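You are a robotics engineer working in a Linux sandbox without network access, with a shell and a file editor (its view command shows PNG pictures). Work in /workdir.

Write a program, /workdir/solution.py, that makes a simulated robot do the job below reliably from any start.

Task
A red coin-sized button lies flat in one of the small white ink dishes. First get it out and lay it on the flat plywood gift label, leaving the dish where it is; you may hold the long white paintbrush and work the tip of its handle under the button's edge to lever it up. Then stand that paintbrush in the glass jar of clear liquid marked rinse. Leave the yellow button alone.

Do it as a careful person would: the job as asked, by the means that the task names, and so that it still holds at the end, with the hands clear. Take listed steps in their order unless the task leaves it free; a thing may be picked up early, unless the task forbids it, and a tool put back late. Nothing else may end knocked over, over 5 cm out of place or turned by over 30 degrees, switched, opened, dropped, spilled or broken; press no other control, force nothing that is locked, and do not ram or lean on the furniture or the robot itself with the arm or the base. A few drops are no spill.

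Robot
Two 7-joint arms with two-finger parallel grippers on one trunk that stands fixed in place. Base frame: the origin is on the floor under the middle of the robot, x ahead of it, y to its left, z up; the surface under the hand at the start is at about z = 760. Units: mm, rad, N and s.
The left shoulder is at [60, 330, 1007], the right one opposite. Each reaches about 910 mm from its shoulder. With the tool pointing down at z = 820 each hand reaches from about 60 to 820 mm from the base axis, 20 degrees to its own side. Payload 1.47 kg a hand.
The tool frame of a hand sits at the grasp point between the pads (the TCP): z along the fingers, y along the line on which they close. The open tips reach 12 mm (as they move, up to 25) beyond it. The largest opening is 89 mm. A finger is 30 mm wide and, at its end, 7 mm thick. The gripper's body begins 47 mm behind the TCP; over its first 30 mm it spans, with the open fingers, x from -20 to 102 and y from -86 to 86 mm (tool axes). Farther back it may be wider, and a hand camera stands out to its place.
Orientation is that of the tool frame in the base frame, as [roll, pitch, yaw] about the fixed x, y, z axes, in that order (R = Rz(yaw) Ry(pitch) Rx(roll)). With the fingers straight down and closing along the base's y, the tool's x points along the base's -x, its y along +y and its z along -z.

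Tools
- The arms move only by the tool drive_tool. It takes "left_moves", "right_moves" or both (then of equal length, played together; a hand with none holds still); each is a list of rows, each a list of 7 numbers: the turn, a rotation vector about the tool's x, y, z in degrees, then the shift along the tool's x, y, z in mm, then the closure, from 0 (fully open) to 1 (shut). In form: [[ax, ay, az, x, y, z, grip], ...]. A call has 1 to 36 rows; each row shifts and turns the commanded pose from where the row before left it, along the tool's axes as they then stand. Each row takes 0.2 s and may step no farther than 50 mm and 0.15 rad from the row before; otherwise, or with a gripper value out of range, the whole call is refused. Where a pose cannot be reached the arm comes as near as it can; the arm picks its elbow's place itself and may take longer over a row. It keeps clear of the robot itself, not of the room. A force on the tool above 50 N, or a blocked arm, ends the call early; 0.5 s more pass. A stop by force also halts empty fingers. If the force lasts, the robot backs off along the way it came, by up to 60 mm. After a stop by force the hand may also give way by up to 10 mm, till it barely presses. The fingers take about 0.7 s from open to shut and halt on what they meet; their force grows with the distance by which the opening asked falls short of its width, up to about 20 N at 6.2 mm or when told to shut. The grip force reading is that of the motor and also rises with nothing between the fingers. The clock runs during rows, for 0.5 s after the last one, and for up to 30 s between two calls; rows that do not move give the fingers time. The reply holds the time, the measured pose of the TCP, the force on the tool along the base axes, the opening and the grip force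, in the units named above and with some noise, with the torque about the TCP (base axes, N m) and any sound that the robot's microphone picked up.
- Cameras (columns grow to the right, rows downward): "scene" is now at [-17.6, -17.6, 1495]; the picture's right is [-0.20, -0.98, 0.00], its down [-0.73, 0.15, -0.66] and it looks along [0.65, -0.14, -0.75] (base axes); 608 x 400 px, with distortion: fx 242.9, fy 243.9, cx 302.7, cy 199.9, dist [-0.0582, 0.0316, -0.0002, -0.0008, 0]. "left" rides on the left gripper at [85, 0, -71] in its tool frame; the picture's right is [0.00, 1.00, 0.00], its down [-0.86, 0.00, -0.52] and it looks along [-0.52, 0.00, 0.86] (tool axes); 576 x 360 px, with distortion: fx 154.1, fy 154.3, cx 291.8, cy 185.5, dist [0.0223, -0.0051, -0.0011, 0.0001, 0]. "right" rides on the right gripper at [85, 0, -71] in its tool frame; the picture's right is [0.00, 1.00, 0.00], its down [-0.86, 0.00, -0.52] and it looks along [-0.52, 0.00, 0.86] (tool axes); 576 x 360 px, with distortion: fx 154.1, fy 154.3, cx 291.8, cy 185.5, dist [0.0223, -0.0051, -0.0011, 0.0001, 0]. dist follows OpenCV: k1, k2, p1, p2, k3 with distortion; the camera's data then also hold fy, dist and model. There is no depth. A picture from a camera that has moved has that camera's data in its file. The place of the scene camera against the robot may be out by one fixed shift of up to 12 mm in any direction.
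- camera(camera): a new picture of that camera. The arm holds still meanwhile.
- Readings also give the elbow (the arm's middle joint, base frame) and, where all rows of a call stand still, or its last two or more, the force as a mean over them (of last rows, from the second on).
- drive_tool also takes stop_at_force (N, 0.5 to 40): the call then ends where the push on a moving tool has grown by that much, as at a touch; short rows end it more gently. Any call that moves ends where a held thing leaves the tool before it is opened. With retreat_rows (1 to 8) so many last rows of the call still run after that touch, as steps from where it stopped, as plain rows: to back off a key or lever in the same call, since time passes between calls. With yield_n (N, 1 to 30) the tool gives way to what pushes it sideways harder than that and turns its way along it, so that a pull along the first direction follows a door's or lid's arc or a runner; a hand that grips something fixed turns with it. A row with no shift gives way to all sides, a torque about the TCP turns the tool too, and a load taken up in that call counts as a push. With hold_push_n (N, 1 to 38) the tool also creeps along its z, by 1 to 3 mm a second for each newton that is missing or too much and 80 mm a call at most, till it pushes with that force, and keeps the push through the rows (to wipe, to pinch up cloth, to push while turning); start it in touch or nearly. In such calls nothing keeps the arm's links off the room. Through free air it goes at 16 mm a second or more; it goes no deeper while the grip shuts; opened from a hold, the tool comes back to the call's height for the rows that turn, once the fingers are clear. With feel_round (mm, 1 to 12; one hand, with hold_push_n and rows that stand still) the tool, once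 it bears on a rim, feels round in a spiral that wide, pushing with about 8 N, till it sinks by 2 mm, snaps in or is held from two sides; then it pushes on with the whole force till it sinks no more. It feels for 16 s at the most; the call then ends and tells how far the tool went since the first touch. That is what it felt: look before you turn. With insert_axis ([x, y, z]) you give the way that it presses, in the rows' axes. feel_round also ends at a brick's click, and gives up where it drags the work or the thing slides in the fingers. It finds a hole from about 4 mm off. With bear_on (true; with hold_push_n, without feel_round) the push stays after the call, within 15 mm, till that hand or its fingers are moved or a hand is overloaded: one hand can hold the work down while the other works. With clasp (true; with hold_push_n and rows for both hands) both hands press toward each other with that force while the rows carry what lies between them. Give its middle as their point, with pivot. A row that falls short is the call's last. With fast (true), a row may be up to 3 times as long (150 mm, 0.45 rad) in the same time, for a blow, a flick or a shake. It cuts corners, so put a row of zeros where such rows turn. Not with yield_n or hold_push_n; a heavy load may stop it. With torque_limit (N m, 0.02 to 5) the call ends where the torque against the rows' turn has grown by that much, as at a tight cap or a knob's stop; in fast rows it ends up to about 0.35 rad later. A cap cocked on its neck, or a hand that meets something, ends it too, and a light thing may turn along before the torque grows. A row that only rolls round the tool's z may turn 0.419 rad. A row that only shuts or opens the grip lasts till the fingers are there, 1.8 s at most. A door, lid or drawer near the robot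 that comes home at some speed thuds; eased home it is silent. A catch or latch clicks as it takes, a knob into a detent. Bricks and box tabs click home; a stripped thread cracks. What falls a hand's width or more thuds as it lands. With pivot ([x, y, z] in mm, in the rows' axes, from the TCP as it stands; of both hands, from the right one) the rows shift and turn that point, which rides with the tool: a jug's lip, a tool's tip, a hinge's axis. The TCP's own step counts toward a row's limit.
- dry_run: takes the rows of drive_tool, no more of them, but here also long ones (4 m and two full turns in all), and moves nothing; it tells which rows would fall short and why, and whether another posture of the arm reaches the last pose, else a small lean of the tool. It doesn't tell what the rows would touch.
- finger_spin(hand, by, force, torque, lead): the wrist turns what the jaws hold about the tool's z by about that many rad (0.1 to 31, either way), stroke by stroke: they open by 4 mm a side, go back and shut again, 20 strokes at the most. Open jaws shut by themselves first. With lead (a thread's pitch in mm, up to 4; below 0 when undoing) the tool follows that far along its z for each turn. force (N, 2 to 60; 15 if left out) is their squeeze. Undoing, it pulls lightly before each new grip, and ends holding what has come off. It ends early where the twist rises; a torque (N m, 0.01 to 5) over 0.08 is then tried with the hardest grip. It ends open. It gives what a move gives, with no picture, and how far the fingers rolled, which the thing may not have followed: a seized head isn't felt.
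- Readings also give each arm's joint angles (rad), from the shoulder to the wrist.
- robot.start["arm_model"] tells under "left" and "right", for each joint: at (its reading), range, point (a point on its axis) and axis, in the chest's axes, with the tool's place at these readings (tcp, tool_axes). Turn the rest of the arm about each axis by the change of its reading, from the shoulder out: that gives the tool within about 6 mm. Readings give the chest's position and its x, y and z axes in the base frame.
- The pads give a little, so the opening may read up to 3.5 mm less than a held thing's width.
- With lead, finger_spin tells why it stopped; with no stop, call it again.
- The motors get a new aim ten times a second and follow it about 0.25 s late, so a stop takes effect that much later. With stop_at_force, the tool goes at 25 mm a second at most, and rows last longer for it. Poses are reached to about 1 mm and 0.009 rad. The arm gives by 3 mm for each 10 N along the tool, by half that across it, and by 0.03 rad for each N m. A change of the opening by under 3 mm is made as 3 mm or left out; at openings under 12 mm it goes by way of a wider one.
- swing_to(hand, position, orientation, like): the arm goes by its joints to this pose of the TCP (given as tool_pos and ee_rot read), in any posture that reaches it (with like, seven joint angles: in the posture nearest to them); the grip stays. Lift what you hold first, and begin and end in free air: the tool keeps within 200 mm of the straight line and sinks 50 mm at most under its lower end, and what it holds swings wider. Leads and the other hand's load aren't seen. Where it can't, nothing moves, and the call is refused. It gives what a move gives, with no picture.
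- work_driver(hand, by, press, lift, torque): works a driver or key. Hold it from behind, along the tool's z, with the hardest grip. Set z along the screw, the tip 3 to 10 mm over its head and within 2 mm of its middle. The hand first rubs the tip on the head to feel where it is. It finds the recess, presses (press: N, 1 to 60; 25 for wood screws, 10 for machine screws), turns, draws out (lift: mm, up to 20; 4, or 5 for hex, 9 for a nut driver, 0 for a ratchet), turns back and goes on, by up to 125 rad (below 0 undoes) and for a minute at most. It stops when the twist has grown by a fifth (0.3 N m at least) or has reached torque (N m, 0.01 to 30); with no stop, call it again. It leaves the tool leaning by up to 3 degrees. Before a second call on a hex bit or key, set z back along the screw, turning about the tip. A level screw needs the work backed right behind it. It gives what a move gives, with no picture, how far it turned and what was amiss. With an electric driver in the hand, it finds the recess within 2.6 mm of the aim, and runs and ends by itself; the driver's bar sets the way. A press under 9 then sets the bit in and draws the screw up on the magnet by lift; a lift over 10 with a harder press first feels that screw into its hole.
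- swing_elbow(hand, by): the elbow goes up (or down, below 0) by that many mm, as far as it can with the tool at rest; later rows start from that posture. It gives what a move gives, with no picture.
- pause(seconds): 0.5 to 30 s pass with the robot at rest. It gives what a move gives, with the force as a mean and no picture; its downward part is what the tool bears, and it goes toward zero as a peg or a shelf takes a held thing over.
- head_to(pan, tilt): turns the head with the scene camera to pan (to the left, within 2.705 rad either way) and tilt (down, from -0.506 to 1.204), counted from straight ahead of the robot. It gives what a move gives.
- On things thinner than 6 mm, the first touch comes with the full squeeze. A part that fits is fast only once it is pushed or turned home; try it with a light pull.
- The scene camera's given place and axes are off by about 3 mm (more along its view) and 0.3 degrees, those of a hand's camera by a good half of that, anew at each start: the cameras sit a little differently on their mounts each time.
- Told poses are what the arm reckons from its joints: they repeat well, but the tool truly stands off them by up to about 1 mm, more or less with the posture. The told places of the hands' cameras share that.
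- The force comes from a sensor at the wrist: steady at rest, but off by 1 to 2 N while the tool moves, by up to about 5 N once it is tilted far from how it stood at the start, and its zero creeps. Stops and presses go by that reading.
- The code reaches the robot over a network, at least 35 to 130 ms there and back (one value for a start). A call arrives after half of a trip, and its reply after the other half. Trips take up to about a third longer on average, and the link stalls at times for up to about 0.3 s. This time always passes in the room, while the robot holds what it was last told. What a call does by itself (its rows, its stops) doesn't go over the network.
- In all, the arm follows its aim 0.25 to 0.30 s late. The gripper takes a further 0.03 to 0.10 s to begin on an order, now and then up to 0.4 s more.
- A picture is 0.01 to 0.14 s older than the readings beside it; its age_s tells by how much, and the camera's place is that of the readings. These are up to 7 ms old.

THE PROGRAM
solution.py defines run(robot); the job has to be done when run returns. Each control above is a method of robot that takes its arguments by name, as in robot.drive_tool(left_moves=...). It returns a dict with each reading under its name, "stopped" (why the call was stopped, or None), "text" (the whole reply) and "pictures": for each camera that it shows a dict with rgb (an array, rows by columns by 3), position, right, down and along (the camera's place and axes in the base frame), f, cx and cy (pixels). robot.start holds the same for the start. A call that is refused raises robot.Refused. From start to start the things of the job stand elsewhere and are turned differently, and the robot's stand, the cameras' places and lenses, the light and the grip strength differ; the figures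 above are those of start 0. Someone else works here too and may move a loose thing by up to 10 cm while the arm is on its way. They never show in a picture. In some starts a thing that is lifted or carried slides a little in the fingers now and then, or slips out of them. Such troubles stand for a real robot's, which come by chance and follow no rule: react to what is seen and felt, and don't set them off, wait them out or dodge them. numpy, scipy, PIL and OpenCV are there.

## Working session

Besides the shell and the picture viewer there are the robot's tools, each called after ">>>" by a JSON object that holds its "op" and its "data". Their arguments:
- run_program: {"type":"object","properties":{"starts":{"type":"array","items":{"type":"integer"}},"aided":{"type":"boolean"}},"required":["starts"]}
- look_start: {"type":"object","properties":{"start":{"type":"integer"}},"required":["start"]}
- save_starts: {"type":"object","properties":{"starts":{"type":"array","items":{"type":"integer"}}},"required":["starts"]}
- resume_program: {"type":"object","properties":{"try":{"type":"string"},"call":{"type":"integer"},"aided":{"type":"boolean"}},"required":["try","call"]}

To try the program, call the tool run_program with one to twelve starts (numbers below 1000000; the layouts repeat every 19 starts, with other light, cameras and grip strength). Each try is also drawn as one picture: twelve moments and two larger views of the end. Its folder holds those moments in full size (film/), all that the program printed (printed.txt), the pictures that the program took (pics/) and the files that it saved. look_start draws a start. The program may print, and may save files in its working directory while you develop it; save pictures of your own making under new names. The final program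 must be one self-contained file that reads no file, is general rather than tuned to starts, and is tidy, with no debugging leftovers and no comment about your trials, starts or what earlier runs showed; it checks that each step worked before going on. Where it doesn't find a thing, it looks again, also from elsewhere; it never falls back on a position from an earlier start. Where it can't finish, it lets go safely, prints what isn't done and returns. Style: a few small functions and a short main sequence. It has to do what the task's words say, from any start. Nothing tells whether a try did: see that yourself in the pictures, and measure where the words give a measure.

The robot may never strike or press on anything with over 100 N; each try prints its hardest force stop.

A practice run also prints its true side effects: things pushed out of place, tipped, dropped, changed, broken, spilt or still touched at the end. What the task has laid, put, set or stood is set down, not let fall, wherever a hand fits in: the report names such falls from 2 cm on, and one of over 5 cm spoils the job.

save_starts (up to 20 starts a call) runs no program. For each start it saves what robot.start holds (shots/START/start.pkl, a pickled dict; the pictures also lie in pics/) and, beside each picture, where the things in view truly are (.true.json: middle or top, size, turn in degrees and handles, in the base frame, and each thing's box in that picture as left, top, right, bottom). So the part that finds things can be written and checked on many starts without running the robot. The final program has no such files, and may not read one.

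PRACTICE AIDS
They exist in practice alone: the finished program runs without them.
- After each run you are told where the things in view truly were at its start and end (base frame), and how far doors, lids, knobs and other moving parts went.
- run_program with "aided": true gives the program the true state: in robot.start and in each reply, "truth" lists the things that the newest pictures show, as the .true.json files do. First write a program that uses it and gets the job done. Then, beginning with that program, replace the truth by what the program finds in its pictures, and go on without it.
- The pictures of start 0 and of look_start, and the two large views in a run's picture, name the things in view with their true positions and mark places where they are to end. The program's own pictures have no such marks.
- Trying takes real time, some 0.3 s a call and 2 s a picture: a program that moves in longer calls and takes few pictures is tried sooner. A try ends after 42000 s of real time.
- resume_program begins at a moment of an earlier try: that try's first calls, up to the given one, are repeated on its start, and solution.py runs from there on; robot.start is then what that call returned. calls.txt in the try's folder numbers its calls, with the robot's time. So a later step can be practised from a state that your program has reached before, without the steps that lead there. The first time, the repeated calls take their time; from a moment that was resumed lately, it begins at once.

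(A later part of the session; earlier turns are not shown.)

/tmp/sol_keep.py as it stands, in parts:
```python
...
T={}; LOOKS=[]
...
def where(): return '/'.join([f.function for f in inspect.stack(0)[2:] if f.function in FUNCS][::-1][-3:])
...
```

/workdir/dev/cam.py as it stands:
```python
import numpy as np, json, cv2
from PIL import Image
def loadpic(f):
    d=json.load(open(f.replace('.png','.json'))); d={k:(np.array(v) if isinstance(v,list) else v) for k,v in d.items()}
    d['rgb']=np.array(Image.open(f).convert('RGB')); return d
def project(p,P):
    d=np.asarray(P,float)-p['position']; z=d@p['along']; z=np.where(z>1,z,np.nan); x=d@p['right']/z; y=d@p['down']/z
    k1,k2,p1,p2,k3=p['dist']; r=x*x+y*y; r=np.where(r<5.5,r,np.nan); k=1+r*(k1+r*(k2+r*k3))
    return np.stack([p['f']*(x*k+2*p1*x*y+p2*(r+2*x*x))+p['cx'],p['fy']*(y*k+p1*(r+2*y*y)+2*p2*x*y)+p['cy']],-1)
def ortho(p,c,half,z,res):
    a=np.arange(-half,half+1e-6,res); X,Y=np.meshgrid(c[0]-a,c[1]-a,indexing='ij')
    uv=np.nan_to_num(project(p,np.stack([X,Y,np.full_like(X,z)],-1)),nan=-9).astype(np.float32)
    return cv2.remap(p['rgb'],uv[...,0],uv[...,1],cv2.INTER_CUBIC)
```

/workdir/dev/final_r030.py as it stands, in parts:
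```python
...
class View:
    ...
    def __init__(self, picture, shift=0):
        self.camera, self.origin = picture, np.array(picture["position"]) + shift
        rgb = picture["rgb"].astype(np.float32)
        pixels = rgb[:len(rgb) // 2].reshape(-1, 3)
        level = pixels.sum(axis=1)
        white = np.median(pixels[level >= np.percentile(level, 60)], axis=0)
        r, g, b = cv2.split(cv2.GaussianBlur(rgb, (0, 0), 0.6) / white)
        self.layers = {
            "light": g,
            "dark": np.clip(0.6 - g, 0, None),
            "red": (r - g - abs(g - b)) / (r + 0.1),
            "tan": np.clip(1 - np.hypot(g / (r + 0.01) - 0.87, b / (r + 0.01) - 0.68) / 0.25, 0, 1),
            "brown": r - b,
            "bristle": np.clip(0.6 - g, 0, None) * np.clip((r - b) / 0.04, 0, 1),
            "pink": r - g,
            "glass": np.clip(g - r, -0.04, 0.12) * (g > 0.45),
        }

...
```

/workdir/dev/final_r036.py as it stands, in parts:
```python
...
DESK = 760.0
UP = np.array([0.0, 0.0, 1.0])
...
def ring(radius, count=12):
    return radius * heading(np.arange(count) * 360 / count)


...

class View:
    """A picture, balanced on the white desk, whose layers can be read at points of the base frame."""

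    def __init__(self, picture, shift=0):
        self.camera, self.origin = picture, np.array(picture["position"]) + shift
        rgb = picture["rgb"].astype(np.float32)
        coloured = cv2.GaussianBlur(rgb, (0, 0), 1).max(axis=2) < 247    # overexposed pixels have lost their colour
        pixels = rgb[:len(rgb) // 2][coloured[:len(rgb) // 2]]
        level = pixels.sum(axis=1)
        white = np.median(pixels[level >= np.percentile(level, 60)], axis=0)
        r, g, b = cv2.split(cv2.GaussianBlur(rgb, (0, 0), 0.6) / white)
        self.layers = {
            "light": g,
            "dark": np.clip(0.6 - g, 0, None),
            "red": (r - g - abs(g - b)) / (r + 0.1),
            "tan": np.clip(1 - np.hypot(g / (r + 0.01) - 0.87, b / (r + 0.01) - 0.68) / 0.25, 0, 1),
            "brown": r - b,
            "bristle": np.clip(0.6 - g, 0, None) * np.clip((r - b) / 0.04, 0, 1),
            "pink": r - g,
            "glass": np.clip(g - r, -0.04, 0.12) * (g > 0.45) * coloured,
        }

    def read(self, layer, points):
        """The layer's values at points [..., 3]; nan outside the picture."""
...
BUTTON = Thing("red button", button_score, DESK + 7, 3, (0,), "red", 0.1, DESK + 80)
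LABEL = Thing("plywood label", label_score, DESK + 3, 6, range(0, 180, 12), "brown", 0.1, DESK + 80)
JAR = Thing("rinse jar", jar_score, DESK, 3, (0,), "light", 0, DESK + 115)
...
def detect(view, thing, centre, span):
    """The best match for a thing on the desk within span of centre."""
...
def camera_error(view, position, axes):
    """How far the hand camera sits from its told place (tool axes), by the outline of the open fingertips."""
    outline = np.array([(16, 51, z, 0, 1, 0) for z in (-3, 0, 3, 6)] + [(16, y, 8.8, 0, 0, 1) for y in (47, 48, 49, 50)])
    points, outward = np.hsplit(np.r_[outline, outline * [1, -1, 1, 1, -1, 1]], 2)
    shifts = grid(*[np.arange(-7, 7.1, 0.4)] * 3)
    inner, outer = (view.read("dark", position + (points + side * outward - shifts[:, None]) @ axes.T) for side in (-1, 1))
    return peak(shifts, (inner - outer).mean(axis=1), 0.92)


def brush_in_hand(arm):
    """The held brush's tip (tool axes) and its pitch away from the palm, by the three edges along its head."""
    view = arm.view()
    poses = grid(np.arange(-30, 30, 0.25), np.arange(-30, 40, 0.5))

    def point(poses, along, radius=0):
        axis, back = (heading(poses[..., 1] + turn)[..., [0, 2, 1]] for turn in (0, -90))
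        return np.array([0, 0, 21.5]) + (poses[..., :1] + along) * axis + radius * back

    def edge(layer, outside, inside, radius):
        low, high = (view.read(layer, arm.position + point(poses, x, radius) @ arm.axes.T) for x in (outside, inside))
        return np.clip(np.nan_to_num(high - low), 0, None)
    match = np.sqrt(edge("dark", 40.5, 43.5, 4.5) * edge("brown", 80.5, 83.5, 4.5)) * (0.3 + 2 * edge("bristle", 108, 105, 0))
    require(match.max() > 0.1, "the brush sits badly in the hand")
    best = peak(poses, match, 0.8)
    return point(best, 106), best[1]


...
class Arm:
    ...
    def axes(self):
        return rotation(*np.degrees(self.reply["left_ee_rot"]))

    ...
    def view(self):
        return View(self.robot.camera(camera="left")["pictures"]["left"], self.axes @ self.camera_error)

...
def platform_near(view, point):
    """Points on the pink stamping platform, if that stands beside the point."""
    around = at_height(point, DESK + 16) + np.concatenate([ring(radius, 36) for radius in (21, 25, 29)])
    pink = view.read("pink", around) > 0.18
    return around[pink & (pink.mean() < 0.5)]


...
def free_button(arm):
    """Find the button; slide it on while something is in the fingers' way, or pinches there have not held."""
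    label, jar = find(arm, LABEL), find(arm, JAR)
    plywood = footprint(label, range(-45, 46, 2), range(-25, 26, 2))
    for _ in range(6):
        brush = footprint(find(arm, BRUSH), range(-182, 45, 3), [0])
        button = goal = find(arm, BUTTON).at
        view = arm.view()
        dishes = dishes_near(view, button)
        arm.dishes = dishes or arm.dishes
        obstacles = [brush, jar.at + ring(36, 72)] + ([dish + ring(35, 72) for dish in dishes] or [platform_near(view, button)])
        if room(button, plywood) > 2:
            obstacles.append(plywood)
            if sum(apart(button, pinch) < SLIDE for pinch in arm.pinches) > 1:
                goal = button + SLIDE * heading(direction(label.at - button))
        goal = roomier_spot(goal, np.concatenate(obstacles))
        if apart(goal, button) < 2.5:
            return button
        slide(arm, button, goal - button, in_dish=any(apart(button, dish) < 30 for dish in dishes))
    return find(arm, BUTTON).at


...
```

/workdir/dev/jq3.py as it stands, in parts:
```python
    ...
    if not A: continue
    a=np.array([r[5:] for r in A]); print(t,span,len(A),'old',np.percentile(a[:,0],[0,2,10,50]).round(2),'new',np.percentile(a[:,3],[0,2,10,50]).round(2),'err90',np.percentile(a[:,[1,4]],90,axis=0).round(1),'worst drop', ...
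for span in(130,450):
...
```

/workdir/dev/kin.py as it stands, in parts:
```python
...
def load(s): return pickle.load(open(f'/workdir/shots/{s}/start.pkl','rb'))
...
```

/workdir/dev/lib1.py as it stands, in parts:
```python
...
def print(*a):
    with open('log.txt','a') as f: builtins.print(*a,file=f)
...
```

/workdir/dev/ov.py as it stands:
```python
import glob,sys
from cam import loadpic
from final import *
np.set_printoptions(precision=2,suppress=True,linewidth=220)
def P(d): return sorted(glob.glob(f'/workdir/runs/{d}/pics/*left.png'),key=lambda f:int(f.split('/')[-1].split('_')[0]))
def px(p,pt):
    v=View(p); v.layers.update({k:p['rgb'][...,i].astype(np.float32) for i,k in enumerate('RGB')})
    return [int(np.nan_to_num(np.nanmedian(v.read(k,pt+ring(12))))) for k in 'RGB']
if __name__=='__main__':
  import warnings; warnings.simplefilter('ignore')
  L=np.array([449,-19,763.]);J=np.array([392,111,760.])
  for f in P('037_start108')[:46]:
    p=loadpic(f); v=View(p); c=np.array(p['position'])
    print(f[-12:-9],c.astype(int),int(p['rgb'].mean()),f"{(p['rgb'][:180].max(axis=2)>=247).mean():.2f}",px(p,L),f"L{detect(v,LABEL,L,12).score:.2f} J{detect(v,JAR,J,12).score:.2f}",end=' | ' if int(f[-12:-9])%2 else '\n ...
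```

View /workdir/v.png

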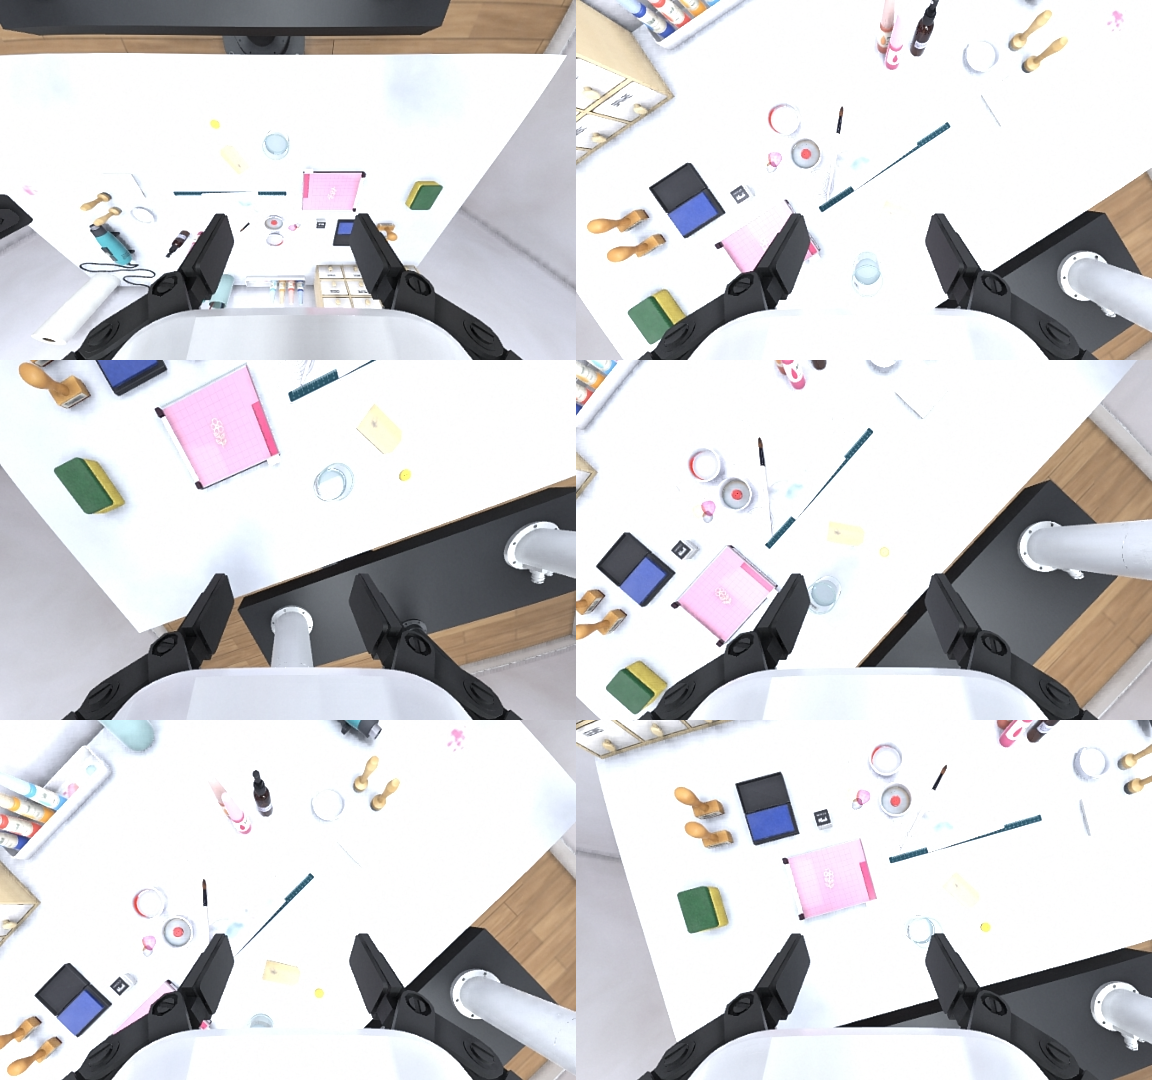

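```bash
cd /workdir/dev && cat data.py; ls ../runs | cut -d_ -f1 | uniq -c | tr '\n' ' '; echo; python3 - <<'E'
from ov import *
import warnings; warnings.simplefilter('ignore')
L=np.array([449,-19,763.]);J=np.array([392,111,760.])
for f in P('037_start108')[:30]:
    p=loadpic(f); rgb=p['rgb'].astype(np.float32)
    coloured = cv2.GaussianBlur(rgb, (0, 0), 1).max(axis=2) < 247
    px_=rgb[:180][coloured[:180]]; lv=px_.sum(axis=1); w=np.median(px_[lv>=np.percentile(lv,60)],axis=0)
    lv=px_.min(axis=1); w2=np.median(px_[lv>=np.percentile(lv,85)],axis=0)
    print(f[-12:-9],w.astype(int),w2.astype(int),'J',px(p,J+28*UP),end=' | ' if int(f[-12:-9])%2 else '\n')
E
```

```text
import glob,json,os,numpy as np
from cam import loadpic
def dataset(pat='*',tags=None):
    for d in sorted(glob.glob('/workdir/runs/'+pat)):
        if not os.path.exists(d+'/looks.json'): continue
        L=json.load(open(d+'/looks.json'))
        if 'cal' in L[0]:
            P=sorted(glob.glob(d+'/pics/*left.png'),key=lambda f:int(os.path.basename(f).split('_')[0]))[1:]
            L=[l for l in L if 'thing' in l or l['tag'].endswith(('in_hand','stand_brush')) or l['tag']=='' and l['R'][2][2]>-.8 and l['pos'][2]<960]
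        else: P=sorted(glob.glob(d+'/pics/*.png'))[-len(L):]
        if len(L)!=len(P): print('mismatch',d[-12:],len(L),len(P))
        for l,p in zip(L,P):
            if tags is None or l['tag'] in tags:
                l['file']=p; l['name']=os.path.basename(d)+'/'+os.path.basename(p)[:3]; yield l,loadpic(p)
      1 002       2 003       1 004       8 005       1 006       1 007       3 008       6 009       3 010       8 011       6 012       6 013       7 014       8 015       4 016       1 017       7 018       1 019       1 020       1 021       1 022       1 023       1 024       1 025       5 026       4 027       1 028       1 029       1 030       6 032       6 033       6 034       1 035       5 036      10 037 
000 [191 189 196] [197 197 206] J [223, 245, 255]
004 [243 228 235] [254 254 254] J [228, 251, 254]
006 [205 203 215] [233 236 248] J [254, 254, 254]
009 [207 207 216] [227 231 244] J [196, 214, 230] | 011 [217 221 232] [234 237 247] J [253, 254, 255] | 014 [215 216 227] [241 243 251] J [254, 254, 254]
016 [206 207 216] [217 224 235] J [222, 245, 254]
018 [227 222 230] [243 243 249] J [209, 228, 245]
021 [206 202 213] [234 237 248] J [255, 254, 255] | 024 [207 210 223] [224 229 243] J [186, 203, 219]
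026 [218 220 235] [231 236 249] J [187, 208, 221]
028 [242 228 235] [253 252 253] J [228, 251, 254]
031 [209 212 227] [224 230 246] J [251, 254, 255] | 033 [205 202 212] [235 237 248] J [254, 254, 254] | 036 [208 208 218] [227 231 244] J [196, 214, 231]
038 [238 212 227] [226 230 243] J [205, 226, 242]
041 [216 221 235] [229 232 246] J [238, 245, 254] | 043 [215 216 227] [235 238 248] J [254, 254, 254] | 046 [203 204 214] [219 228 241] J [216, 240, 253]
048 [222 225 240] [241 248 255] J [203, 226, 239]
051 [233 224 231] [248 246 251] J [216, 236, 253] | 053 [210 203 212] [238 238 248] J [254, 254, 254] | 056 [215 214 222] [228 232 244] J [204, 224, 240]
058 [217 223 236] [230 234 246] J [246, 251, 254]
061 [221 223 234] [247 247 253] J [254, 255, 254] | 063 [212 212 221] [221 223 233] J [231, 253, 255] | 067 [222 225 239] [241 247 255] J [203, 224, 239] | 069 [234 225 232] [249 248 251] J [219, 241, 254] | 072 [208 202 211] [237 238 248] J [254, 255, 254]
074 [215 214 222] [229 232 244] J [205, 225, 241]
```

```bash
cd /workdir/dev && python3 - <<'E'
import glob,os,cv2,numpy as np
R={}
for f in glob.glob('/workdir/runs/*/pics/000_left.png')+glob.glob('/workdir/shots/*/pics/000_left.png'):
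    n=int(f.split('/')[3].split('start')[-1])
    if n in R: continue
    im=cv2.imread(f)[...,::-1]
    R[n]=((im[:180].max(axis=2)>=250).mean(),np.percentile(im[:180].reshape(-1,3),70,axis=0).astype(int))
print(len(R))
for n,(c,w) in sorted(R.items(),key=lambda kv:-kv[1][0]-kv[1][1].mean()/1000)[:12]: print(n,round(c,2),w,end=' | ')
print(); print(np.percentile([w.mean() for c,w in R.values()],[0,10,25,50,75,90,100]))
print('cast r/g',np.percentile([w[0]/w[1] for c,w in R.values() if c<.1],[0,10,50,90,100]).round(2),'b/g',np.percentile([w[2]/w[1] for c,w in R.values() if c<.1],[0,10,50,90,100]).round(2))
E
ls /workdir/runs/*/looks.json | cut -d/ -f4 | cut -d_ -f1 | uniq -c | tr '\n' ' '; cat cam.py | head -30
```

```text
70
108 0.63 [255 255 255] | 16 0.35 [212 232 254] | 2011 0.33 [251 244 250] | 100 0.28 [248 234 247] | 0 0.24 [232 233 243] | 2018 0.25 [223 226 245] | 19 0.21 [230 231 242] | 103 0.2 [237 220 233] | 2010 0.2 [222 223 238] | 5 0.16 [223 221 229] | 2014 0.15 [235 234 242] | 6 0.16 [216 210 227] | 
[157.         186.         195.         207.66666667 217.66666667
 231.46666667 255.        ]
cast r/g [0.95 0.98 1.01 1.05 1.1 ] b/g [0.98 1.02 1.06 1.09 1.11]
      2 003       1 004       8 005       1 006       1 007       3 008       6 009       3 010       8 011       6 012       6 013       7 014       8 015       4 016       1 019       1 020       1 021       1 022       1 023       1 024       1 025       5 026       4 027       1 029       1 030       6 032       6 033       6 034       5 036 import numpy as np, json, cv2
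from PIL import Image
def loadpic(f):
    d=json.load(open(f.replace('.png','.json'))); d={k:(np.array(v) if isinstance(v,list) else v) for k,v in d.items()}
    d['rgb']=np.array(Image.open(f).convert('RGB')); return d
def project(p,P):
    d=np.asarray(P,float)-p['position']; z=d@p['along']; z=np.where(z>1,z,np.nan); x=d@p['right']/z; y=d@p['down']/z
    k1,k2,p1,p2,k3=p['dist']; r=x*x+y*y; r=np.where(r<5.5,r,np.nan); k=1+r*(k1+r*(k2+r*k3))
    return np.stack([p['f']*(x*k+2*p1*x*y+p2*(r+2*x*x))+p['cx'],p['fy']*(y*k+p1*(r+2*y*y)+2*p2*x*y)+p['cy']],-1)
def ortho(p,c,half,z,res):
    a=np.arange(-half,half+1e-6,res); X,Y=np.meshgrid(c[0]-a,c[1]-a,indexing='ij')
    uv=np.nan_to_num(project(p,np.stack([X,Y,np.full_like(X,z)],-1)),nan=-9).astype(np.float32)
    return cv2.remap(p['rgb'],uv[...,0],uv[...,1],cv2.INTER_CUBIC)
```

```bash
cd /workdir/dev && cp final_r036.py new.py && python3 - <<'E'
s=open('new.py').read()
a=s.index('        rgb = picture["rgb"].astype(np.float32)\n'); b=s.index('            "brown": r - b,')
s=s[:a]+'''        rgb = cv2.GaussianBlur(picture["rgb"].astype(np.float32), (0, 0), 0.6)
        pixels = rgb[:len(rgb) // 2].reshape(-1, 3)
        pixels = pixels[pixels.max(axis=1) < 245]
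        level = pixels.min(axis=1)
        white = np.median(pixels[level >= np.percentile(level, 60)], axis=0)
        ceiling = 252 / white.max()     # overexposed pixels are made white, and overexposed plywood is pale yellow
        r, g, b = cv2.split(np.minimum(rgb / white, ceiling))
        plywood = 1 - np.hypot(g / (r + 0.01) - 0.87, b / (r + 0.01) - 0.68) / 0.25
        self.layers = {
            "light": g,
            "dark": np.clip(0.6 - g, 0, None),
            "red": (r - g - abs(g - b)) / (r + 0.1),
            "tan": np.clip(np.where(r < ceiling, plywood, (g - b) / 0.15), 0, 1),
'''+s[b:]
s=s.replace('''* (g > 0.45) * coloured,''','''* (g > 0.45),''').replace('"brown", 0.1, DESK + 80)','"brown", 0.06, DESK + 80)')
open('new.py','w').write(s)
E
cat > ov2.py <<'E'
import sys,glob,warnings,numpy as np
from cam import loadpic
from ov import P
import final_r036 as O, new as N
warnings.simplefilter('ignore')
L=np.array([449,-19,763.]);J=np.array([392,111,760.])
for i,f in enumerate(P('037_start108')[1:46]):
    p=loadpic(f); c=np.array(p['position']); out=[]
    for M in (O,N):
        v=M.View(p); r=[]
        for T,g in((M.LABEL,L),(M.JAR,J)):
            hid=lambda view,at,axis: T.score(view,at,axis)*(np.hypot(*(at-g)[:,:2].T)>45)
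            r.append(f"{M.detect(v,T,g,12).score:.2f}/{M.detect(v,T._replace(score=hid),c,450 if c[2]>1050 else 150).score:.2f}")
        out.append(r)
    print(f[-12:-9],'W' if c[2]>1050 else 'c','L',out[0][0],out[1][0],'J',out[0][1],out[1][1],end=' | ' if i%2==0 else '\n')
E
time python3 ov2.py
```

```text
004 W L 0.00/0.00 0.00/0.00 J 0.00/1.41 0.76/0.16 | 006 W L 0.15/0.00 0.75/0.00 J 0.00/1.19 2.96/0.25
009 W L 0.19/0.00 0.85/0.00 J 1.62/0.06 2.34/0.05 | 011 W L 0.26/0.00 0.69/0.00 J 0.00/0.00 0.00/0.04
014 W L 0.00/0.00 0.07/0.00 J 0.00/1.48 0.00/0.70 | 016 W L 0.06/0.00 0.42/0.00 J 0.00/0.25 0.93/0.00
018 W L 0.00/0.00 0.21/-0.00 J 0.84/1.73 2.57/0.49 | 021 W L 0.01/0.00 0.61/0.00 J 0.00/0.27 2.65/0.30
024 W L 0.45/0.01 1.00/0.00 J 1.86/0.03 1.95/0.09 | 026 c L 0.63/0.00 0.94/-0.00 J 2.88/0.14 2.51/0.04
028 W L 0.00/0.00 0.00/0.00 J 0.00/1.40 0.86/0.05 | 031 c L 0.27/0.00 0.56/0.00 J 0.00/0.00 0.00/0.09
033 W L 0.00/0.00 0.56/0.00 J 0.00/0.34 1.29/0.52 | 036 W L 0.21/0.00 0.84/0.00 J 2.34/0.03 2.36/0.15
038 c L 0.00/0.00 0.89/-0.00 J 0.00/0.00 1.65/0.18 | 041 W L 0.56/0.01 1.00/0.00 J 0.00/0.01 0.00/0.01
043 W L 0.09/0.00 0.44/0.00 J 0.00/0.58 0.00/0.53 | 046 W L 0.13/0.00 0.58/0.00 J 0.00/0.00 1.86/0.35
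048 c L 0.36/-0.00 0.82/-0.00 J 2.55/0.00 2.20/0.00 | 051 W L 0.00/0.00 0.00/-0.00 J 0.00/1.98 1.95/0.18
053 W L 0.00/0.00 -0.04/0.00 J 0.00/0.64 0.06/0.70 | 056 W L 0.02/0.00 0.48/0.00 J 0.87/0.16 2.34/0.16
058 W L 0.41/-0.00 0.94/0.00 J 0.00/0.00 0.00/0.01 | 061 W L 0.00/0.00 0.00/0.00 J 0.00/0.75 0.00/0.80
063 W L 0.00/0.00 0.00/0.00 J 0.00/0.91 0.00/0.80 | 067 c L 0.37/-0.00 0.83/-0.00 J 2.53/0.00 2.04/0.00
069 W L 0.00/0.00 0.00/-0.00 J 0.00/1.84 1.95/0.18 | 072 W L 0.00/0.00 -0.04/0.00 J 0.00/0.16 0.20/0.85
074 W L 0.02/0.00 0.47/0.00 J 0.00/0.07 2.02/0.14 | 076 W L 0.25/0.00 0.65/0.00 J 0.00/0.00 0.00/0.00
079 W L 0.00/0.00 0.04/0.00 J 0.00/1.07 0.00/0.85 | 081 W L 0.12/0.00 0.30/0.00 J 0.00/0.53 1.39/0.01
085 c L 0.55/-0.00 1.00/-0.00 J 2.66/0.00 2.23/0.00 | 087 W L 0.00/0.00 0.00/0.00 J 0.00/1.89 1.27/0.51
090 c L 0.24/0.00 0.41/0.00 J 0.00/0.00 0.00/0.02 | 092 W L 0.09/0.00 0.65/0.00 J 0.00/0.34 2.36/0.35
095 W L 0.00/0.00 0.00/0.00 J 0.00/0.03 0.96/0.04 | 097 W L 0.13/0.00 0.46/0.00 J 0.00/0.00 0.00/0.00
100 W L 0.22/0.00 0.69/0.00 J 0.00/0.08 0.61/0.31 | 102 W L 0.12/0.00 0.55/0.00 J 0.00/1.01 2.12/0.53
105 c L 0.61/-0.00 0.95/-0.00 J 2.69/0.00 2.25/0.04 | 107 W L 0.00/-0.00 0.43/-0.00 J 2.09/0.65 3.07/0.72
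109 c L 0.00/0.00 0.00/0.00 J 0.00/0.00 0.07/0.42 | 112 W L 0.03/0.00 0.59/0.00 J 0.00/0.95 2.03/0.27
114 c L 0.00/0.00 0.28/0.00 J 0.00/0.00 0.00/0.17 | 
real	0m31.869s
user	0m55.518s
sys	0m2.281s
```

```bash
cd /workdir/dev && cat > ov3.py <<'E'
import sys,glob,warnings,numpy as np,cv2
from cam import loadpic,project
import new as N
warnings.simplefilter('ignore')
J=np.array([392,111,760.]); ims=[]
for n in sys.argv[1:]:
    p=loadpic(glob.glob(f'/workdir/runs/037_start108/pics/{n}_*left.png')[0]); c=np.array(p['position']); v=N.View(p); T=N.JAR
    hid=lambda view,at,axis: T.score(view,at,axis)*(np.hypot(*(at-J)[:,:2].T)>45)
    s=N.detect(v,T._replace(score=hid),c,450 if c[2]>1050 else 150); print(n,s.at.round(),round(s.score,2))
    a=p['rgb'].copy(); g=np.repeat(np.clip(128+v.layers['glass']*1200,0,255).astype(np.uint8)[...,None],3,2)
    for im in (a,g):
        cv2.drawMarker(im,tuple(project(p,s.at+65*N.UP).astype(int).tolist()),(255,0,0),0,8)
    ims.append(np.hstack([a,g]))
cv2.imwrite('/workdir/v.png',np.vstack(ims)[...,::-1])
E
python3 ov3.py 109 038 079
```

```text
109 [570. 255. 760.] 0.42
038 [466. 302. 760.] 0.18
079 [551. 545. 760.] 0.85
```

View /workdir/v.png

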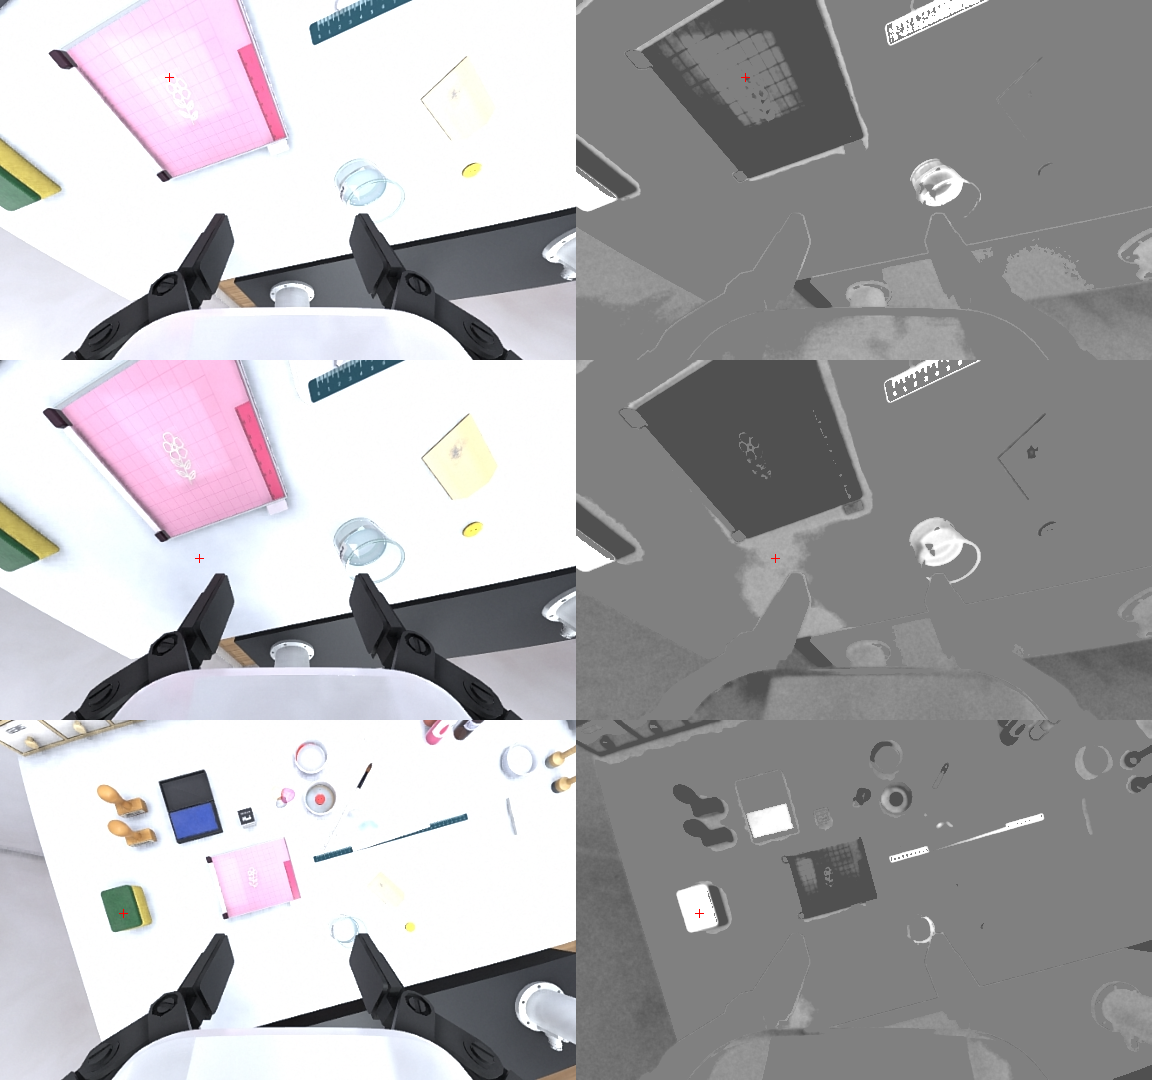

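```bash
cd /workdir/dev && sed -i 's/ok=(a\[:,0\]>.42)&(a\[:,3\]>.42)/ok=(a[:,3]>.42)/; s/,.err90.,/,"hit",(a[:,[0,3]]>.42).mean(axis=0).round(2),"err90",/' jq5.py && sed -i "s/err90',np/',(a[:,[0,3]]>.42).mean(axis=0).round(2),'err90',np/" jq5.py && python3 jq5.py /tmp/g1.pk; python3 - <<'E'
import pickle,numpy as np
R=pickle.load(open('/tmp/g1.pk','rb')); print('clipped share',np.percentile([r[4] for r in R],[10,50,90]).round(2))
print([(r[0],round(r[10],2)) for r in sorted([r for r in R if r[1]=='jar' and r[2]==130],key=lambda r:-r[10])[:8]])
R=pickle.load(open('/tmp/g0.pk','rb'))
print([(r[0],round(r[5],2),round(r[8],2)) for r in sorted([r for r in R if r[1]=='jar' and r[2]==130 and r[3]<130],key=lambda r:r[8])[:16]])
print([(r[0],round(r[5],2),round(r[8],2)) for r in sorted([r for r in R if r[1]=='label' and r[2]==130 and r[3]<130],key=lambda r:r[8])[:16]])
E
```

```text
/tmp/g1.pk
 jar  130 n200 old 0.00 0.00 0.00 0.00 new 0.00 0.00 0.00 0.49  [0.16 0.52] err90 [17.   3.1] drop -1.86 false [0.17 0.18 0.19] [0.57 0.63 0.64]
 jar  450 n72 old 0.00 0.00 0.00 0.00 new 0.00 0.00 0.00 0.54  [0.   0.54] err90 [17.   4.3] drop 0.0 false [1.35 1.43 1.59] [0.42 0.46 0.49]
 btn  130 n128 old 0.02 0.82 0.85 1.01 new 0.00 0.76 0.82 0.97  [0.99 0.99] err90 [1.8 1.8] drop -0.53 false [0.52 0.53 0.54] [0.55 0.55 0.56]
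 btn  450 n94 old -0.03 0.00 0.80 0.95 new -0.04 0.00 0.73 0.93  [0.93 0.93] err90 [2.9 2.9] drop -0.22 false [0.28 0.28 0.29] [0.27 0.27 0.28]
 label130 n133 old 0.00 0.00 0.00 0.15 new 0.00 0.00 0.00 0.81  [0.16 0.61] err90 [9.7 4. ] drop -0.0 false [0.02 0.02 0.06] [ 0.  0. -0.]
 label450 n83 old 0.00 0.00 0.00 0.00 new 0.00 0.00 0.00 0.17  [0.   0.37] err90 [17.   5.1] drop 0.0 false [0.16 0.19 0.21] [0.19 0.2  0.23]
 brush130 n66 old 1.07 1.08 1.11 1.16 new 1.06 1.07 1.09 1.16  [1. 1.] err90 [1.4 1.4] drop -0.14 false [0. 0. 0.] [0. 0. 0.]
 brush450 n66 old 0.59 0.66 0.72 0.89 new 0.62 0.70 0.80 1.00  [1. 1.] err90 [4.4 4.7] drop -0.03 false [0. 0. 0.] [0. 0. 0.]
clipped share [0.82 0.87 0.93]
[('026_start15/099', np.float32(0.64)), ('026_start15/183', np.float32(0.63)), ('015_start15/078', np.float32(0.57)), ('015_start15/011', np.float32(0.27)), ('033_start11/013', np.float32(0.25)), ('015_start11/013', np.float32(0.24)), ('034_start11/013', np.float32(0.17)), ('032_start2018/060', np.float32(0.15))]
[('032_start2011/138', 0, 0), ('032_start2014/093', np.float32(0.0), np.float32(0.0)), ('033_start12/057', np.float32(0.0), np.float32(0.0)), ('033_start9/059', np.float32(0.0), np.float32(0.0)), ('034_start12/058', np.float32(0.0), np.float32(0.0)), ('034_start9/058', np.float32(0.0), np.float32(0.0)), ('036_start0/081', 0, 0), ('036_start1/091', 0, 0), ('036_start11/092', 0, 0), ('036_start12/058', np.float32(0.0), np.float32(0.0)), ('036_start12/117', np.float32(0.0), np.float32(0.0)), ('036_start9/058', np.float32(0.0), np.float32(0.0)), ('036_start9/144', np.float32(0.0), np.float32(0.0)), ('036_start11/059', np.float32(0.4), np.float32(0.3)), ('033_start11/059', np.float32(0.36), np.float32(0.37)), ('034_start11/059', np.float32(0.33), np.float32(0.38))]
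[('032_start2012/038', np.float32(0.0), np.float32(0.0)), ('036_start1/042', np.float32(0.0), np.float32(0.0)), ('034_start1/042', np.float32(0.18), np.float32(0.18)), ('032_start2018/042', np.float32(0.35), np.float32(0.36)), ('033_start1/042', np.float32(0.36), np.float32(0.36)), ('036_start9/040', np.float32(0.37), np.float32(0.36)), ('034_start12/040', np.float32(0.38), np.float32(0.38)), ('033_start12/039', np.float32(0.42), np.float32(0.41)), ('036_start12/039', np.float32(0.42), np.float32(0.42)), ('032_start2017/039', np.float32(0.41), np.float32(0.42)), ('034_start11/040', np.float32(0.42), np.float32(0.43)), ('033_start11/041', np.float32(0.46), np.float32(0.46)), ('036_start11/040', np.float32(0.45), np.float32(0.47)), ('034_start9/040', np.float32(0.49), np.float32(0.5)), ('033_start9/041', np.float32(0.52), np.float32(0.52)), ('033_start5/042', np.float32(0.78), np.float32(0.78))]
```

```bash
cd /workdir/dev && python3 - <<'E'
s=open('new.py').read()
a=s.index('        pixels = rgb[:len(rgb) // 2].reshape(-1, 3)\n'); b=s.index('        ceiling = ')
s=s[:a]+'        white = desk_colour(rgb[:len(rgb) // 2].reshape(-1, 3))\n'+s[b:]
s=s.replace('''class View:
''','''def desk_colour(pixels):
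    """The colour of the brighter greyish pixels that are not overexposed; plain white where there are hardly any."""
    greyish = (pixels.max(axis=1) < 245) & (pixels.min(axis=1) > 0.75 * pixels.max(axis=1))
    pixels = np.r_[pixels[greyish], np.full((300, 3), 235, np.float32)]
    level = pixels.min(axis=1)
    return np.median(pixels[level >= np.percentile(level, 60)], axis=0)


class View:
''')
open('new.py','w').write(s)
E
(time python3 jq4.py /tmp/g0.pk 0 '01[1-6]*' '026*' '03[2-6]*' ) > /tmp/g0.log 2>&1 & (time python3 jq4.py /tmp/g1.pk 310 '01[1-6]*' '026*' '03[2-6]*') > /tmp/g1.log 2>&1; wait; python3 jq5.py /tmp/g0.pk /tmp/g1.pk; python3 ov2.py | sed 's/ L [^ ]* / L /g; s/ J [^ ]* / J /g' | paste -d' ' - -
```

```text
/tmp/g0.pk
 jar  130 n200 old 0.00 0.00 0.91 1.43 new 0.00 0.00 0.93 1.40  [0.92 0.92] err90 [2. 2.] drop -0.32 false [0.12 0.12 0.2 ] [0.1  0.12 0.13]
 jar  450 n72 old 0.00 0.15 0.23 0.97 new 0.00 0.15 0.23 0.97  [0.88 0.88] err90 [2.1 2. ] drop -0.39 false [0.15 0.19 0.22] [0.19 0.21 0.24]
 btn  130 n128 old 0.02 0.93 0.96 1.04 new 0.02 0.92 0.96 1.04  [0.99 0.99] err90 [1.7 1.7] drop -0.02 false [0.26 0.26 0.27] [0.26 0.26 0.27]
 btn  450 n94 old -0.10 0.00 0.71 0.87 new -0.10 0.00 0.71 0.88  [0.93 0.93] err90 [2.9 2.9] drop -0.02 false [0.21 0.22 0.24] [0.21 0.22 0.24]
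 label130 n133 old 0.00 0.36 0.50 0.92 new 0.00 0.36 0.50 0.92  [0.92 0.93] err90 [6.5 6.4] drop -0.05 false [0.17 0.17 0.18] [0.17 0.17 0.17]
 label450 n83 old 0.00 0.00 0.01 0.78 new 0.00 0.00 0.01 0.78  [0.81 0.81] err90 [2.9 2.8] drop -0.02 false [0.27 0.27 0.3 ] [0.27 0.27 0.3 ]
 brush130 n66 old 0.80 0.83 0.84 0.87 new 0.80 0.83 0.84 0.87  [1. 1.] err90 [1.4 1.4] drop -0.0 false [0. 0. 0.] [0. 0. 0.]
 brush450 n66 old 0.49 0.50 0.62 0.75 new 0.48 0.50 0.62 0.75  [1. 1.] err90 [4.4 4.4] drop -0.0 false [0. 0. 0.] [0. 0. 0.]
/tmp/g1.pk
 jar  130 n200 old 0.00 0.00 0.00 0.00 new 0.00 0.00 0.00 0.52  [0.16 0.54] err90 [17.   2.8] drop -2.03 false [0.17 0.18 0.19] [0.09 0.09 0.23]
 jar  450 n72 old 0.00 0.00 0.00 0.00 new 0.00 0.00 0.00 0.35  [0.   0.44] err90 [17.   3.3] drop 0.0 false [1.35 1.43 1.59] [0.23 0.24 0.48]
 btn  130 n128 old 0.02 0.82 0.85 1.01 new 0.00 0.76 0.81 0.97  [0.99 0.99] err90 [1.8 1.8] drop -0.21 false [0.52 0.53 0.54] [0.54 0.55 0.56]
 btn  450 n94 old -0.03 0.00 0.80 0.95 new -0.04 0.00 0.73 0.91  [0.93 0.93] err90 [2.9 2.8] drop -0.19 false [0.28 0.28 0.29] [0.26 0.26 0.27]
 label130 n133 old 0.00 0.00 0.00 0.15 new 0.00 0.21 0.49 1.00  [0.16 0.91] err90 [9.7 5.9] drop 0.0 false [0.02 0.02 0.06] [0.11 0.15 0.16]
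 label450 n83 old 0.00 0.00 0.00 0.00 new -0.07 0.00 0.00 0.22  [0.   0.34] err90 [17.   4.8] drop -0.07 false [0.16 0.19 0.21] [0.21 0.22 0.37]
 brush130 n66 old 1.07 1.08 1.11 1.16 new 1.04 1.05 1.07 1.13  [1. 1.] err90 [1.4 1.4] drop -0.16 false [0. 0. 0.] [0. 0. 0.]
 brush450 n66 old 0.59 0.66 0.72 0.89 new 0.66 0.68 0.83 0.99  [1. 1.] err90 [4.4 4.7] drop -0.05 false [0. 0. 0.] [0. 0. 0.]
004 W L 0.00/0.00 J 0.00/0.03 | 006 W L 0.74/0.00 J 1.31/0.11 009 W L 0.80/0.00 J 2.26/0.04 | 011 W L 0.67/0.00 J 0.00/0.00
014 W L 0.07/0.00 J 0.00/0.03 | 016 W L 0.28/0.00 J 0.96/0.01 018 W L 0.21/-0.00 J 2.19/0.23 | 021 W L 0.61/0.00 J 0.32/0.15
024 W L 1.00/0.00 J 1.85/0.01 | 026 c L 0.94/-0.00 J 2.39/0.03 028 W L 0.00/0.00 J 0.10/0.01 | 031 c L 0.56/0.00 J 0.08/0.00
033 W L 0.54/0.03 J 0.01/0.20 | 036 W L 0.79/0.00 J 2.04/0.04 038 c L 0.83/-0.00 J 1.36/0.05 | 041 W L 1.00/0.00 J 0.00/0.01
043 W L 0.42/0.00 J 0.00/0.44 | 046 W L 0.57/0.00 J 1.62/0.04 048 c L 0.81/-0.00 J 2.03/0.00 | 051 W L 0.00/-0.00 J 1.31/0.07
053 W L 0.05/0.01 J 0.00/0.11 | 056 W L 0.47/0.00 J 2.28/0.16 058 W L 0.91/0.00 J 0.00/0.01 | 061 W L 0.00/0.00 J 0.00/0.00
063 W L 0.00/0.00 J 0.00/0.00 | 067 c L 0.81/-0.00 J 1.99/0.00 069 W L 0.00/-0.00 J 1.15/0.03 | 072 W L 0.18/0.00 J 0.00/0.09
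074 W L 0.47/0.00 J 1.87/0.11 | 076 W L 0.64/0.00 J 0.00/0.00 079 W L 0.04/0.00 J 0.00/0.02 | 081 W L 0.29/0.00 J 1.04/0.01
085 c L 1.00/-0.00 J 2.17/0.00 | 087 W L 0.00/0.00 J 0.77/0.00 090 c L 0.40/0.00 J 0.00/0.03 | 092 W L 0.69/0.00 J 0.33/0.14
095 W L 0.00/0.00 J 1.01/0.04 | 097 W L 0.45/0.00 J 0.00/0.00 100 W L 0.66/0.00 J 0.50/0.24 | 102 W L 0.54/0.00 J 1.58/0.07
105 c L 0.94/-0.00 J 2.09/0.02 | 107 W L 0.40/-0.00 J 2.76/0.16 109 c L 0.00/0.00 J 0.13/0.00 | 112 W L 0.60/0.00 J 0.26/0.15
114 c L -0.23/0.00 J 0.00/0.00 |  
```

```bash
cd /workdir/dev && python3 - <<'E'
s=open('new.py').read()
s=s.replace('''    outline = np.array([(16, 51, z, 0, 1, 0) for z in (-3, 0, 3, 6)] + [(16, y, 8.8, 0, 0, 1) for y in (47, 48, 49, 50)])
''','''    outline = np.array([(16, 51, z, 0, 1, 0) for z in (-3, 0, 3, 6)] + [(16, y, 8.8, 0, 0, 1) for y in range(47, 51)])
''')
s=s.replace('''    inner, outer = (view.read("dark", position + (points + side * outward - shifts[:, None]) @ axes.T) for side in (-1, 1))
''','''    inner, outer = (view.read("dark", position + (points + side * outward - shifts[:, None]) @ axes.T)
                    for side in (-1, 1))
''')
s=s.replace('''        obstacles = [brush, jar.at + ring(36, 72)] + ([dish + ring(35, 72) for dish in dishes] or [platform_near(view, button)])
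''','''        obstacles = [brush, jar.at + ring(36, 72)]
        obstacles += [dish + ring(35, 72) for dish in dishes] or [platform_near(view, button)]
''')
s=s.replace('''    match = np.sqrt(edge("dark", 40.5, 43.5, 4.5) * edge("brown", 80.5, 83.5, 4.5)) * (0.3 + 2 * edge("bristle", 108, 105, 0))
''','''    ferrule = np.sqrt(edge("dark", 40.5, 43.5, 4.5) * edge("brown", 80.5, 83.5, 4.5))
    match = ferrule * (0.3 + 2 * edge("bristle", 108, 105, 0))
''')
s=s.replace('''        ceiling = 252 / white.max()     # overexposed pixels are made white, and overexposed plywood is pale yellow
''','''        ceiling = 252 / white.max()     # makes overexposed pixels white; overexposed plywood stays pale yellow
''')
open('new.py','w').write(s)
E
awk 'length>120{print FILENAME":"FNR": "length}' new.py; diff final_r036.py new.py; cp new.py final.py; cp final.py ../solution.py; cd .. && python3 -c "import solution"
```

```text
76a77,84
> def desk_colour(pixels):
>     """The colour of the brighter greyish pixels that are not overexposed; plain white where there are hardly any."""
>     greyish = (pixels.max(axis=1) < 245) & (pixels.min(axis=1) > 0.75 * pixels.max(axis=1))
>     pixels = np.r_[pixels[greyish], np.full((300, 3), 235, np.float32)]
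>     level = pixels.min(axis=1)
>     return np.median(pixels[level >= np.percentile(level, 60)], axis=0)
> 
> 
82,87c90,94
<         rgb = picture["rgb"].astype(np.float32)
<         coloured = cv2.GaussianBlur(rgb, (0, 0), 1).max(axis=2) < 247    # overexposed pixels have lost their colour
<         pixels = rgb[:len(rgb) // 2][coloured[:len(rgb) // 2]]
<         level = pixels.sum(axis=1)
<         white = np.median(pixels[level >= np.percentile(level, 60)], axis=0)
<         r, g, b = cv2.split(cv2.GaussianBlur(rgb, (0, 0), 0.6) / white)
---
>         rgb = cv2.GaussianBlur(picture["rgb"].astype(np.float32), (0, 0), 0.6)
>         white = desk_colour(rgb[:len(rgb) // 2].reshape(-1, 3))
>         ceiling = 252 / white.max()     # makes overexposed pixels white; overexposed plywood stays pale yellow
>         r, g, b = cv2.split(np.minimum(rgb / white, ceiling))
>         plywood = 1 - np.hypot(g / (r + 0.01) - 0.87, b / (r + 0.01) - 0.68) / 0.25
92c99
<             "tan": np.clip(1 - np.hypot(g / (r + 0.01) - 0.87, b / (r + 0.01) - 0.68) / 0.25, 0, 1),
---
>             "tan": np.clip(np.where(r < ceiling, plywood, (g - b) / 0.15), 0, 1),
96c103
<             "glass": np.clip(g - r, -0.04, 0.12) * (g > 0.45) * coloured,
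---
>             "glass": np.clip(g - r, -0.04, 0.12) * (r > 0.45),
142c149,150
<     return np.clip(rank(rim - beyond, 0.35) / 0.02, 0, None) * np.clip((rank(liquid, 0.45) - rank(around, 0.6)) / 0.03, 0, 1)
---
>     tint = rank(liquid, 0.45) - rank(around, 0.6).clip(-0.01)
>     return np.clip(rank(rim - beyond, 0.35) / 0.02, 0, None) * np.clip(tint / 0.03, 0, 1)
167c175
< LABEL = Thing("plywood label", label_score, DESK + 3, 6, range(0, 180, 12), "brown", 0.1, DESK + 80)
---
> LABEL = Thing("plywood label", label_score, DESK + 3, 6, range(0, 180, 12), "brown", 0.06, DESK + 80)
194c202
<     outline = np.array([(16, 51, z, 0, 1, 0) for z in (-3, 0, 3, 6)] + [(16, y, 8.8, 0, 0, 1) for y in (47, 48, 49, 50)])
---
>     outline = np.array([(16, 51, z, 0, 1, 0) for z in (-3, 0, 3, 6)] + [(16, y, 8.8, 0, 0, 1) for y in range(47, 51)])
197c205,206
<     inner, outer = (view.read("dark", position + (points + side * outward - shifts[:, None]) @ axes.T) for side in (-1, 1))
---
>     inner, outer = (view.read("dark", position + (points + side * outward - shifts[:, None]) @ axes.T)
>                     for side in (-1, 1))
213c222,223
<     match = np.sqrt(edge("dark", 40.5, 43.5, 4.5) * edge("brown", 80.5, 83.5, 4.5)) * (0.3 + 2 * edge("bristle", 108, 105, 0))
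---
>     ferrule = np.sqrt(edge("dark", 40.5, 43.5, 4.5) * edge("brown", 80.5, 83.5, 4.5))
>     match = ferrule * (0.3 + 2 * edge("bristle", 108, 105, 0))
487c497,498
<         obstacles = [brush, jar.at + ring(36, 72)] + ([dish + ring(35, 72) for dish in dishes] or [platform_near(view, button)])
---
>         obstacles = [brush, jar.at + ring(36, 72)]
>         obstacles += [dish + ring(35, 72) for dish in dishes] or [platform_near(view, button)]
```

>>> {"op": "run_program", "data": {"starts": [108]}}

```text
start 108: the program ran to its end; ended at 118 s after 78 calls; force stops 0; side effects: none; picture: runs/038_start108/film.png
truly, at the start (base frame, mm): red two-hole button middle [699.0, 84.0, 768.0], turned -90.0 degrees; plywood gift label middle [449.0, -19.0, 761.0], turned 32.0 degrees; white filbert brush middle [661.0, 27.0, 767.0], turned 47.0 degrees; rinse jar middle [392.0, 111.0, 792.0], turned 170.0 degrees; yellow two-hole button middle [350.0, -50.0, 762.0], turned -90.0 degrees; platform lid middle [561.0, 279.0, 774.0], turned to -0.2 degrees (shut 0.0, open 172.0); stamping platform middle [562.0, 281.0, 769.0], turned -90.0 degrees; unglazed tile coaster middle [540.0, -385.0, 764.0], turned -90.0 degrees
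truly, at the end (base frame, mm): red two-hole button middle [453.0, -19.0, 765.0], turned -111.0 degrees; plywood gift label middle [449.0, -19.0, 761.0], turned 32.0 degrees; white filbert brush middle [412.0, 153.0, 852.0], turned -35.0 degrees; rinse jar middle [392.0, 111.0, 792.0], turned 170.0 degrees; yellow two-hole button middle [350.0, -50.0, 762.0], turned -90.0 degrees; platform lid middle [561.0, 279.0, 774.0], turned to -0.2 degrees (shut 0.0, open 172.0); stamping platform middle [562.0, 281.0, 769.0], turned -90.0 degrees; dish of thinned peach ink middle [699.0, 85.0, 769.0], turned -90.0 degrees; stained paper towel middle [708.0, -52.0, 762.0], its own corners [[562.0, 37.0, 762.0], [570.0, -152.0, 762.0], [854.0, -141.0, 762.0], [847.0, 47.0, 762.0]], 100% lying open; white card middle [712.0, -49.0, 763.0], its own corners [[659.0, 21.0, 763.0], [657.0, -118.0, 763.0], [765.0, -119.0, 763.0], [767.0, 20.0, 763.0]], 100% lying open; craft mat middle [711.0, -55.0, 761.0], turned -90.0 degrees; black ink cube lid middle [700.0, 260.0, 776.0], turned -90.0 degrees
truly, parts that move: platform lid turns from 0 (shut) to 172 (open) degrees: -0.2 at the start, -0.2 to -0.2 on the way, -0.2 at the end; ink pad lid turns from 0 (shut) to 180 (open) degrees: 180 at the start, 180 to 180 on the way, 180 at the end
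```

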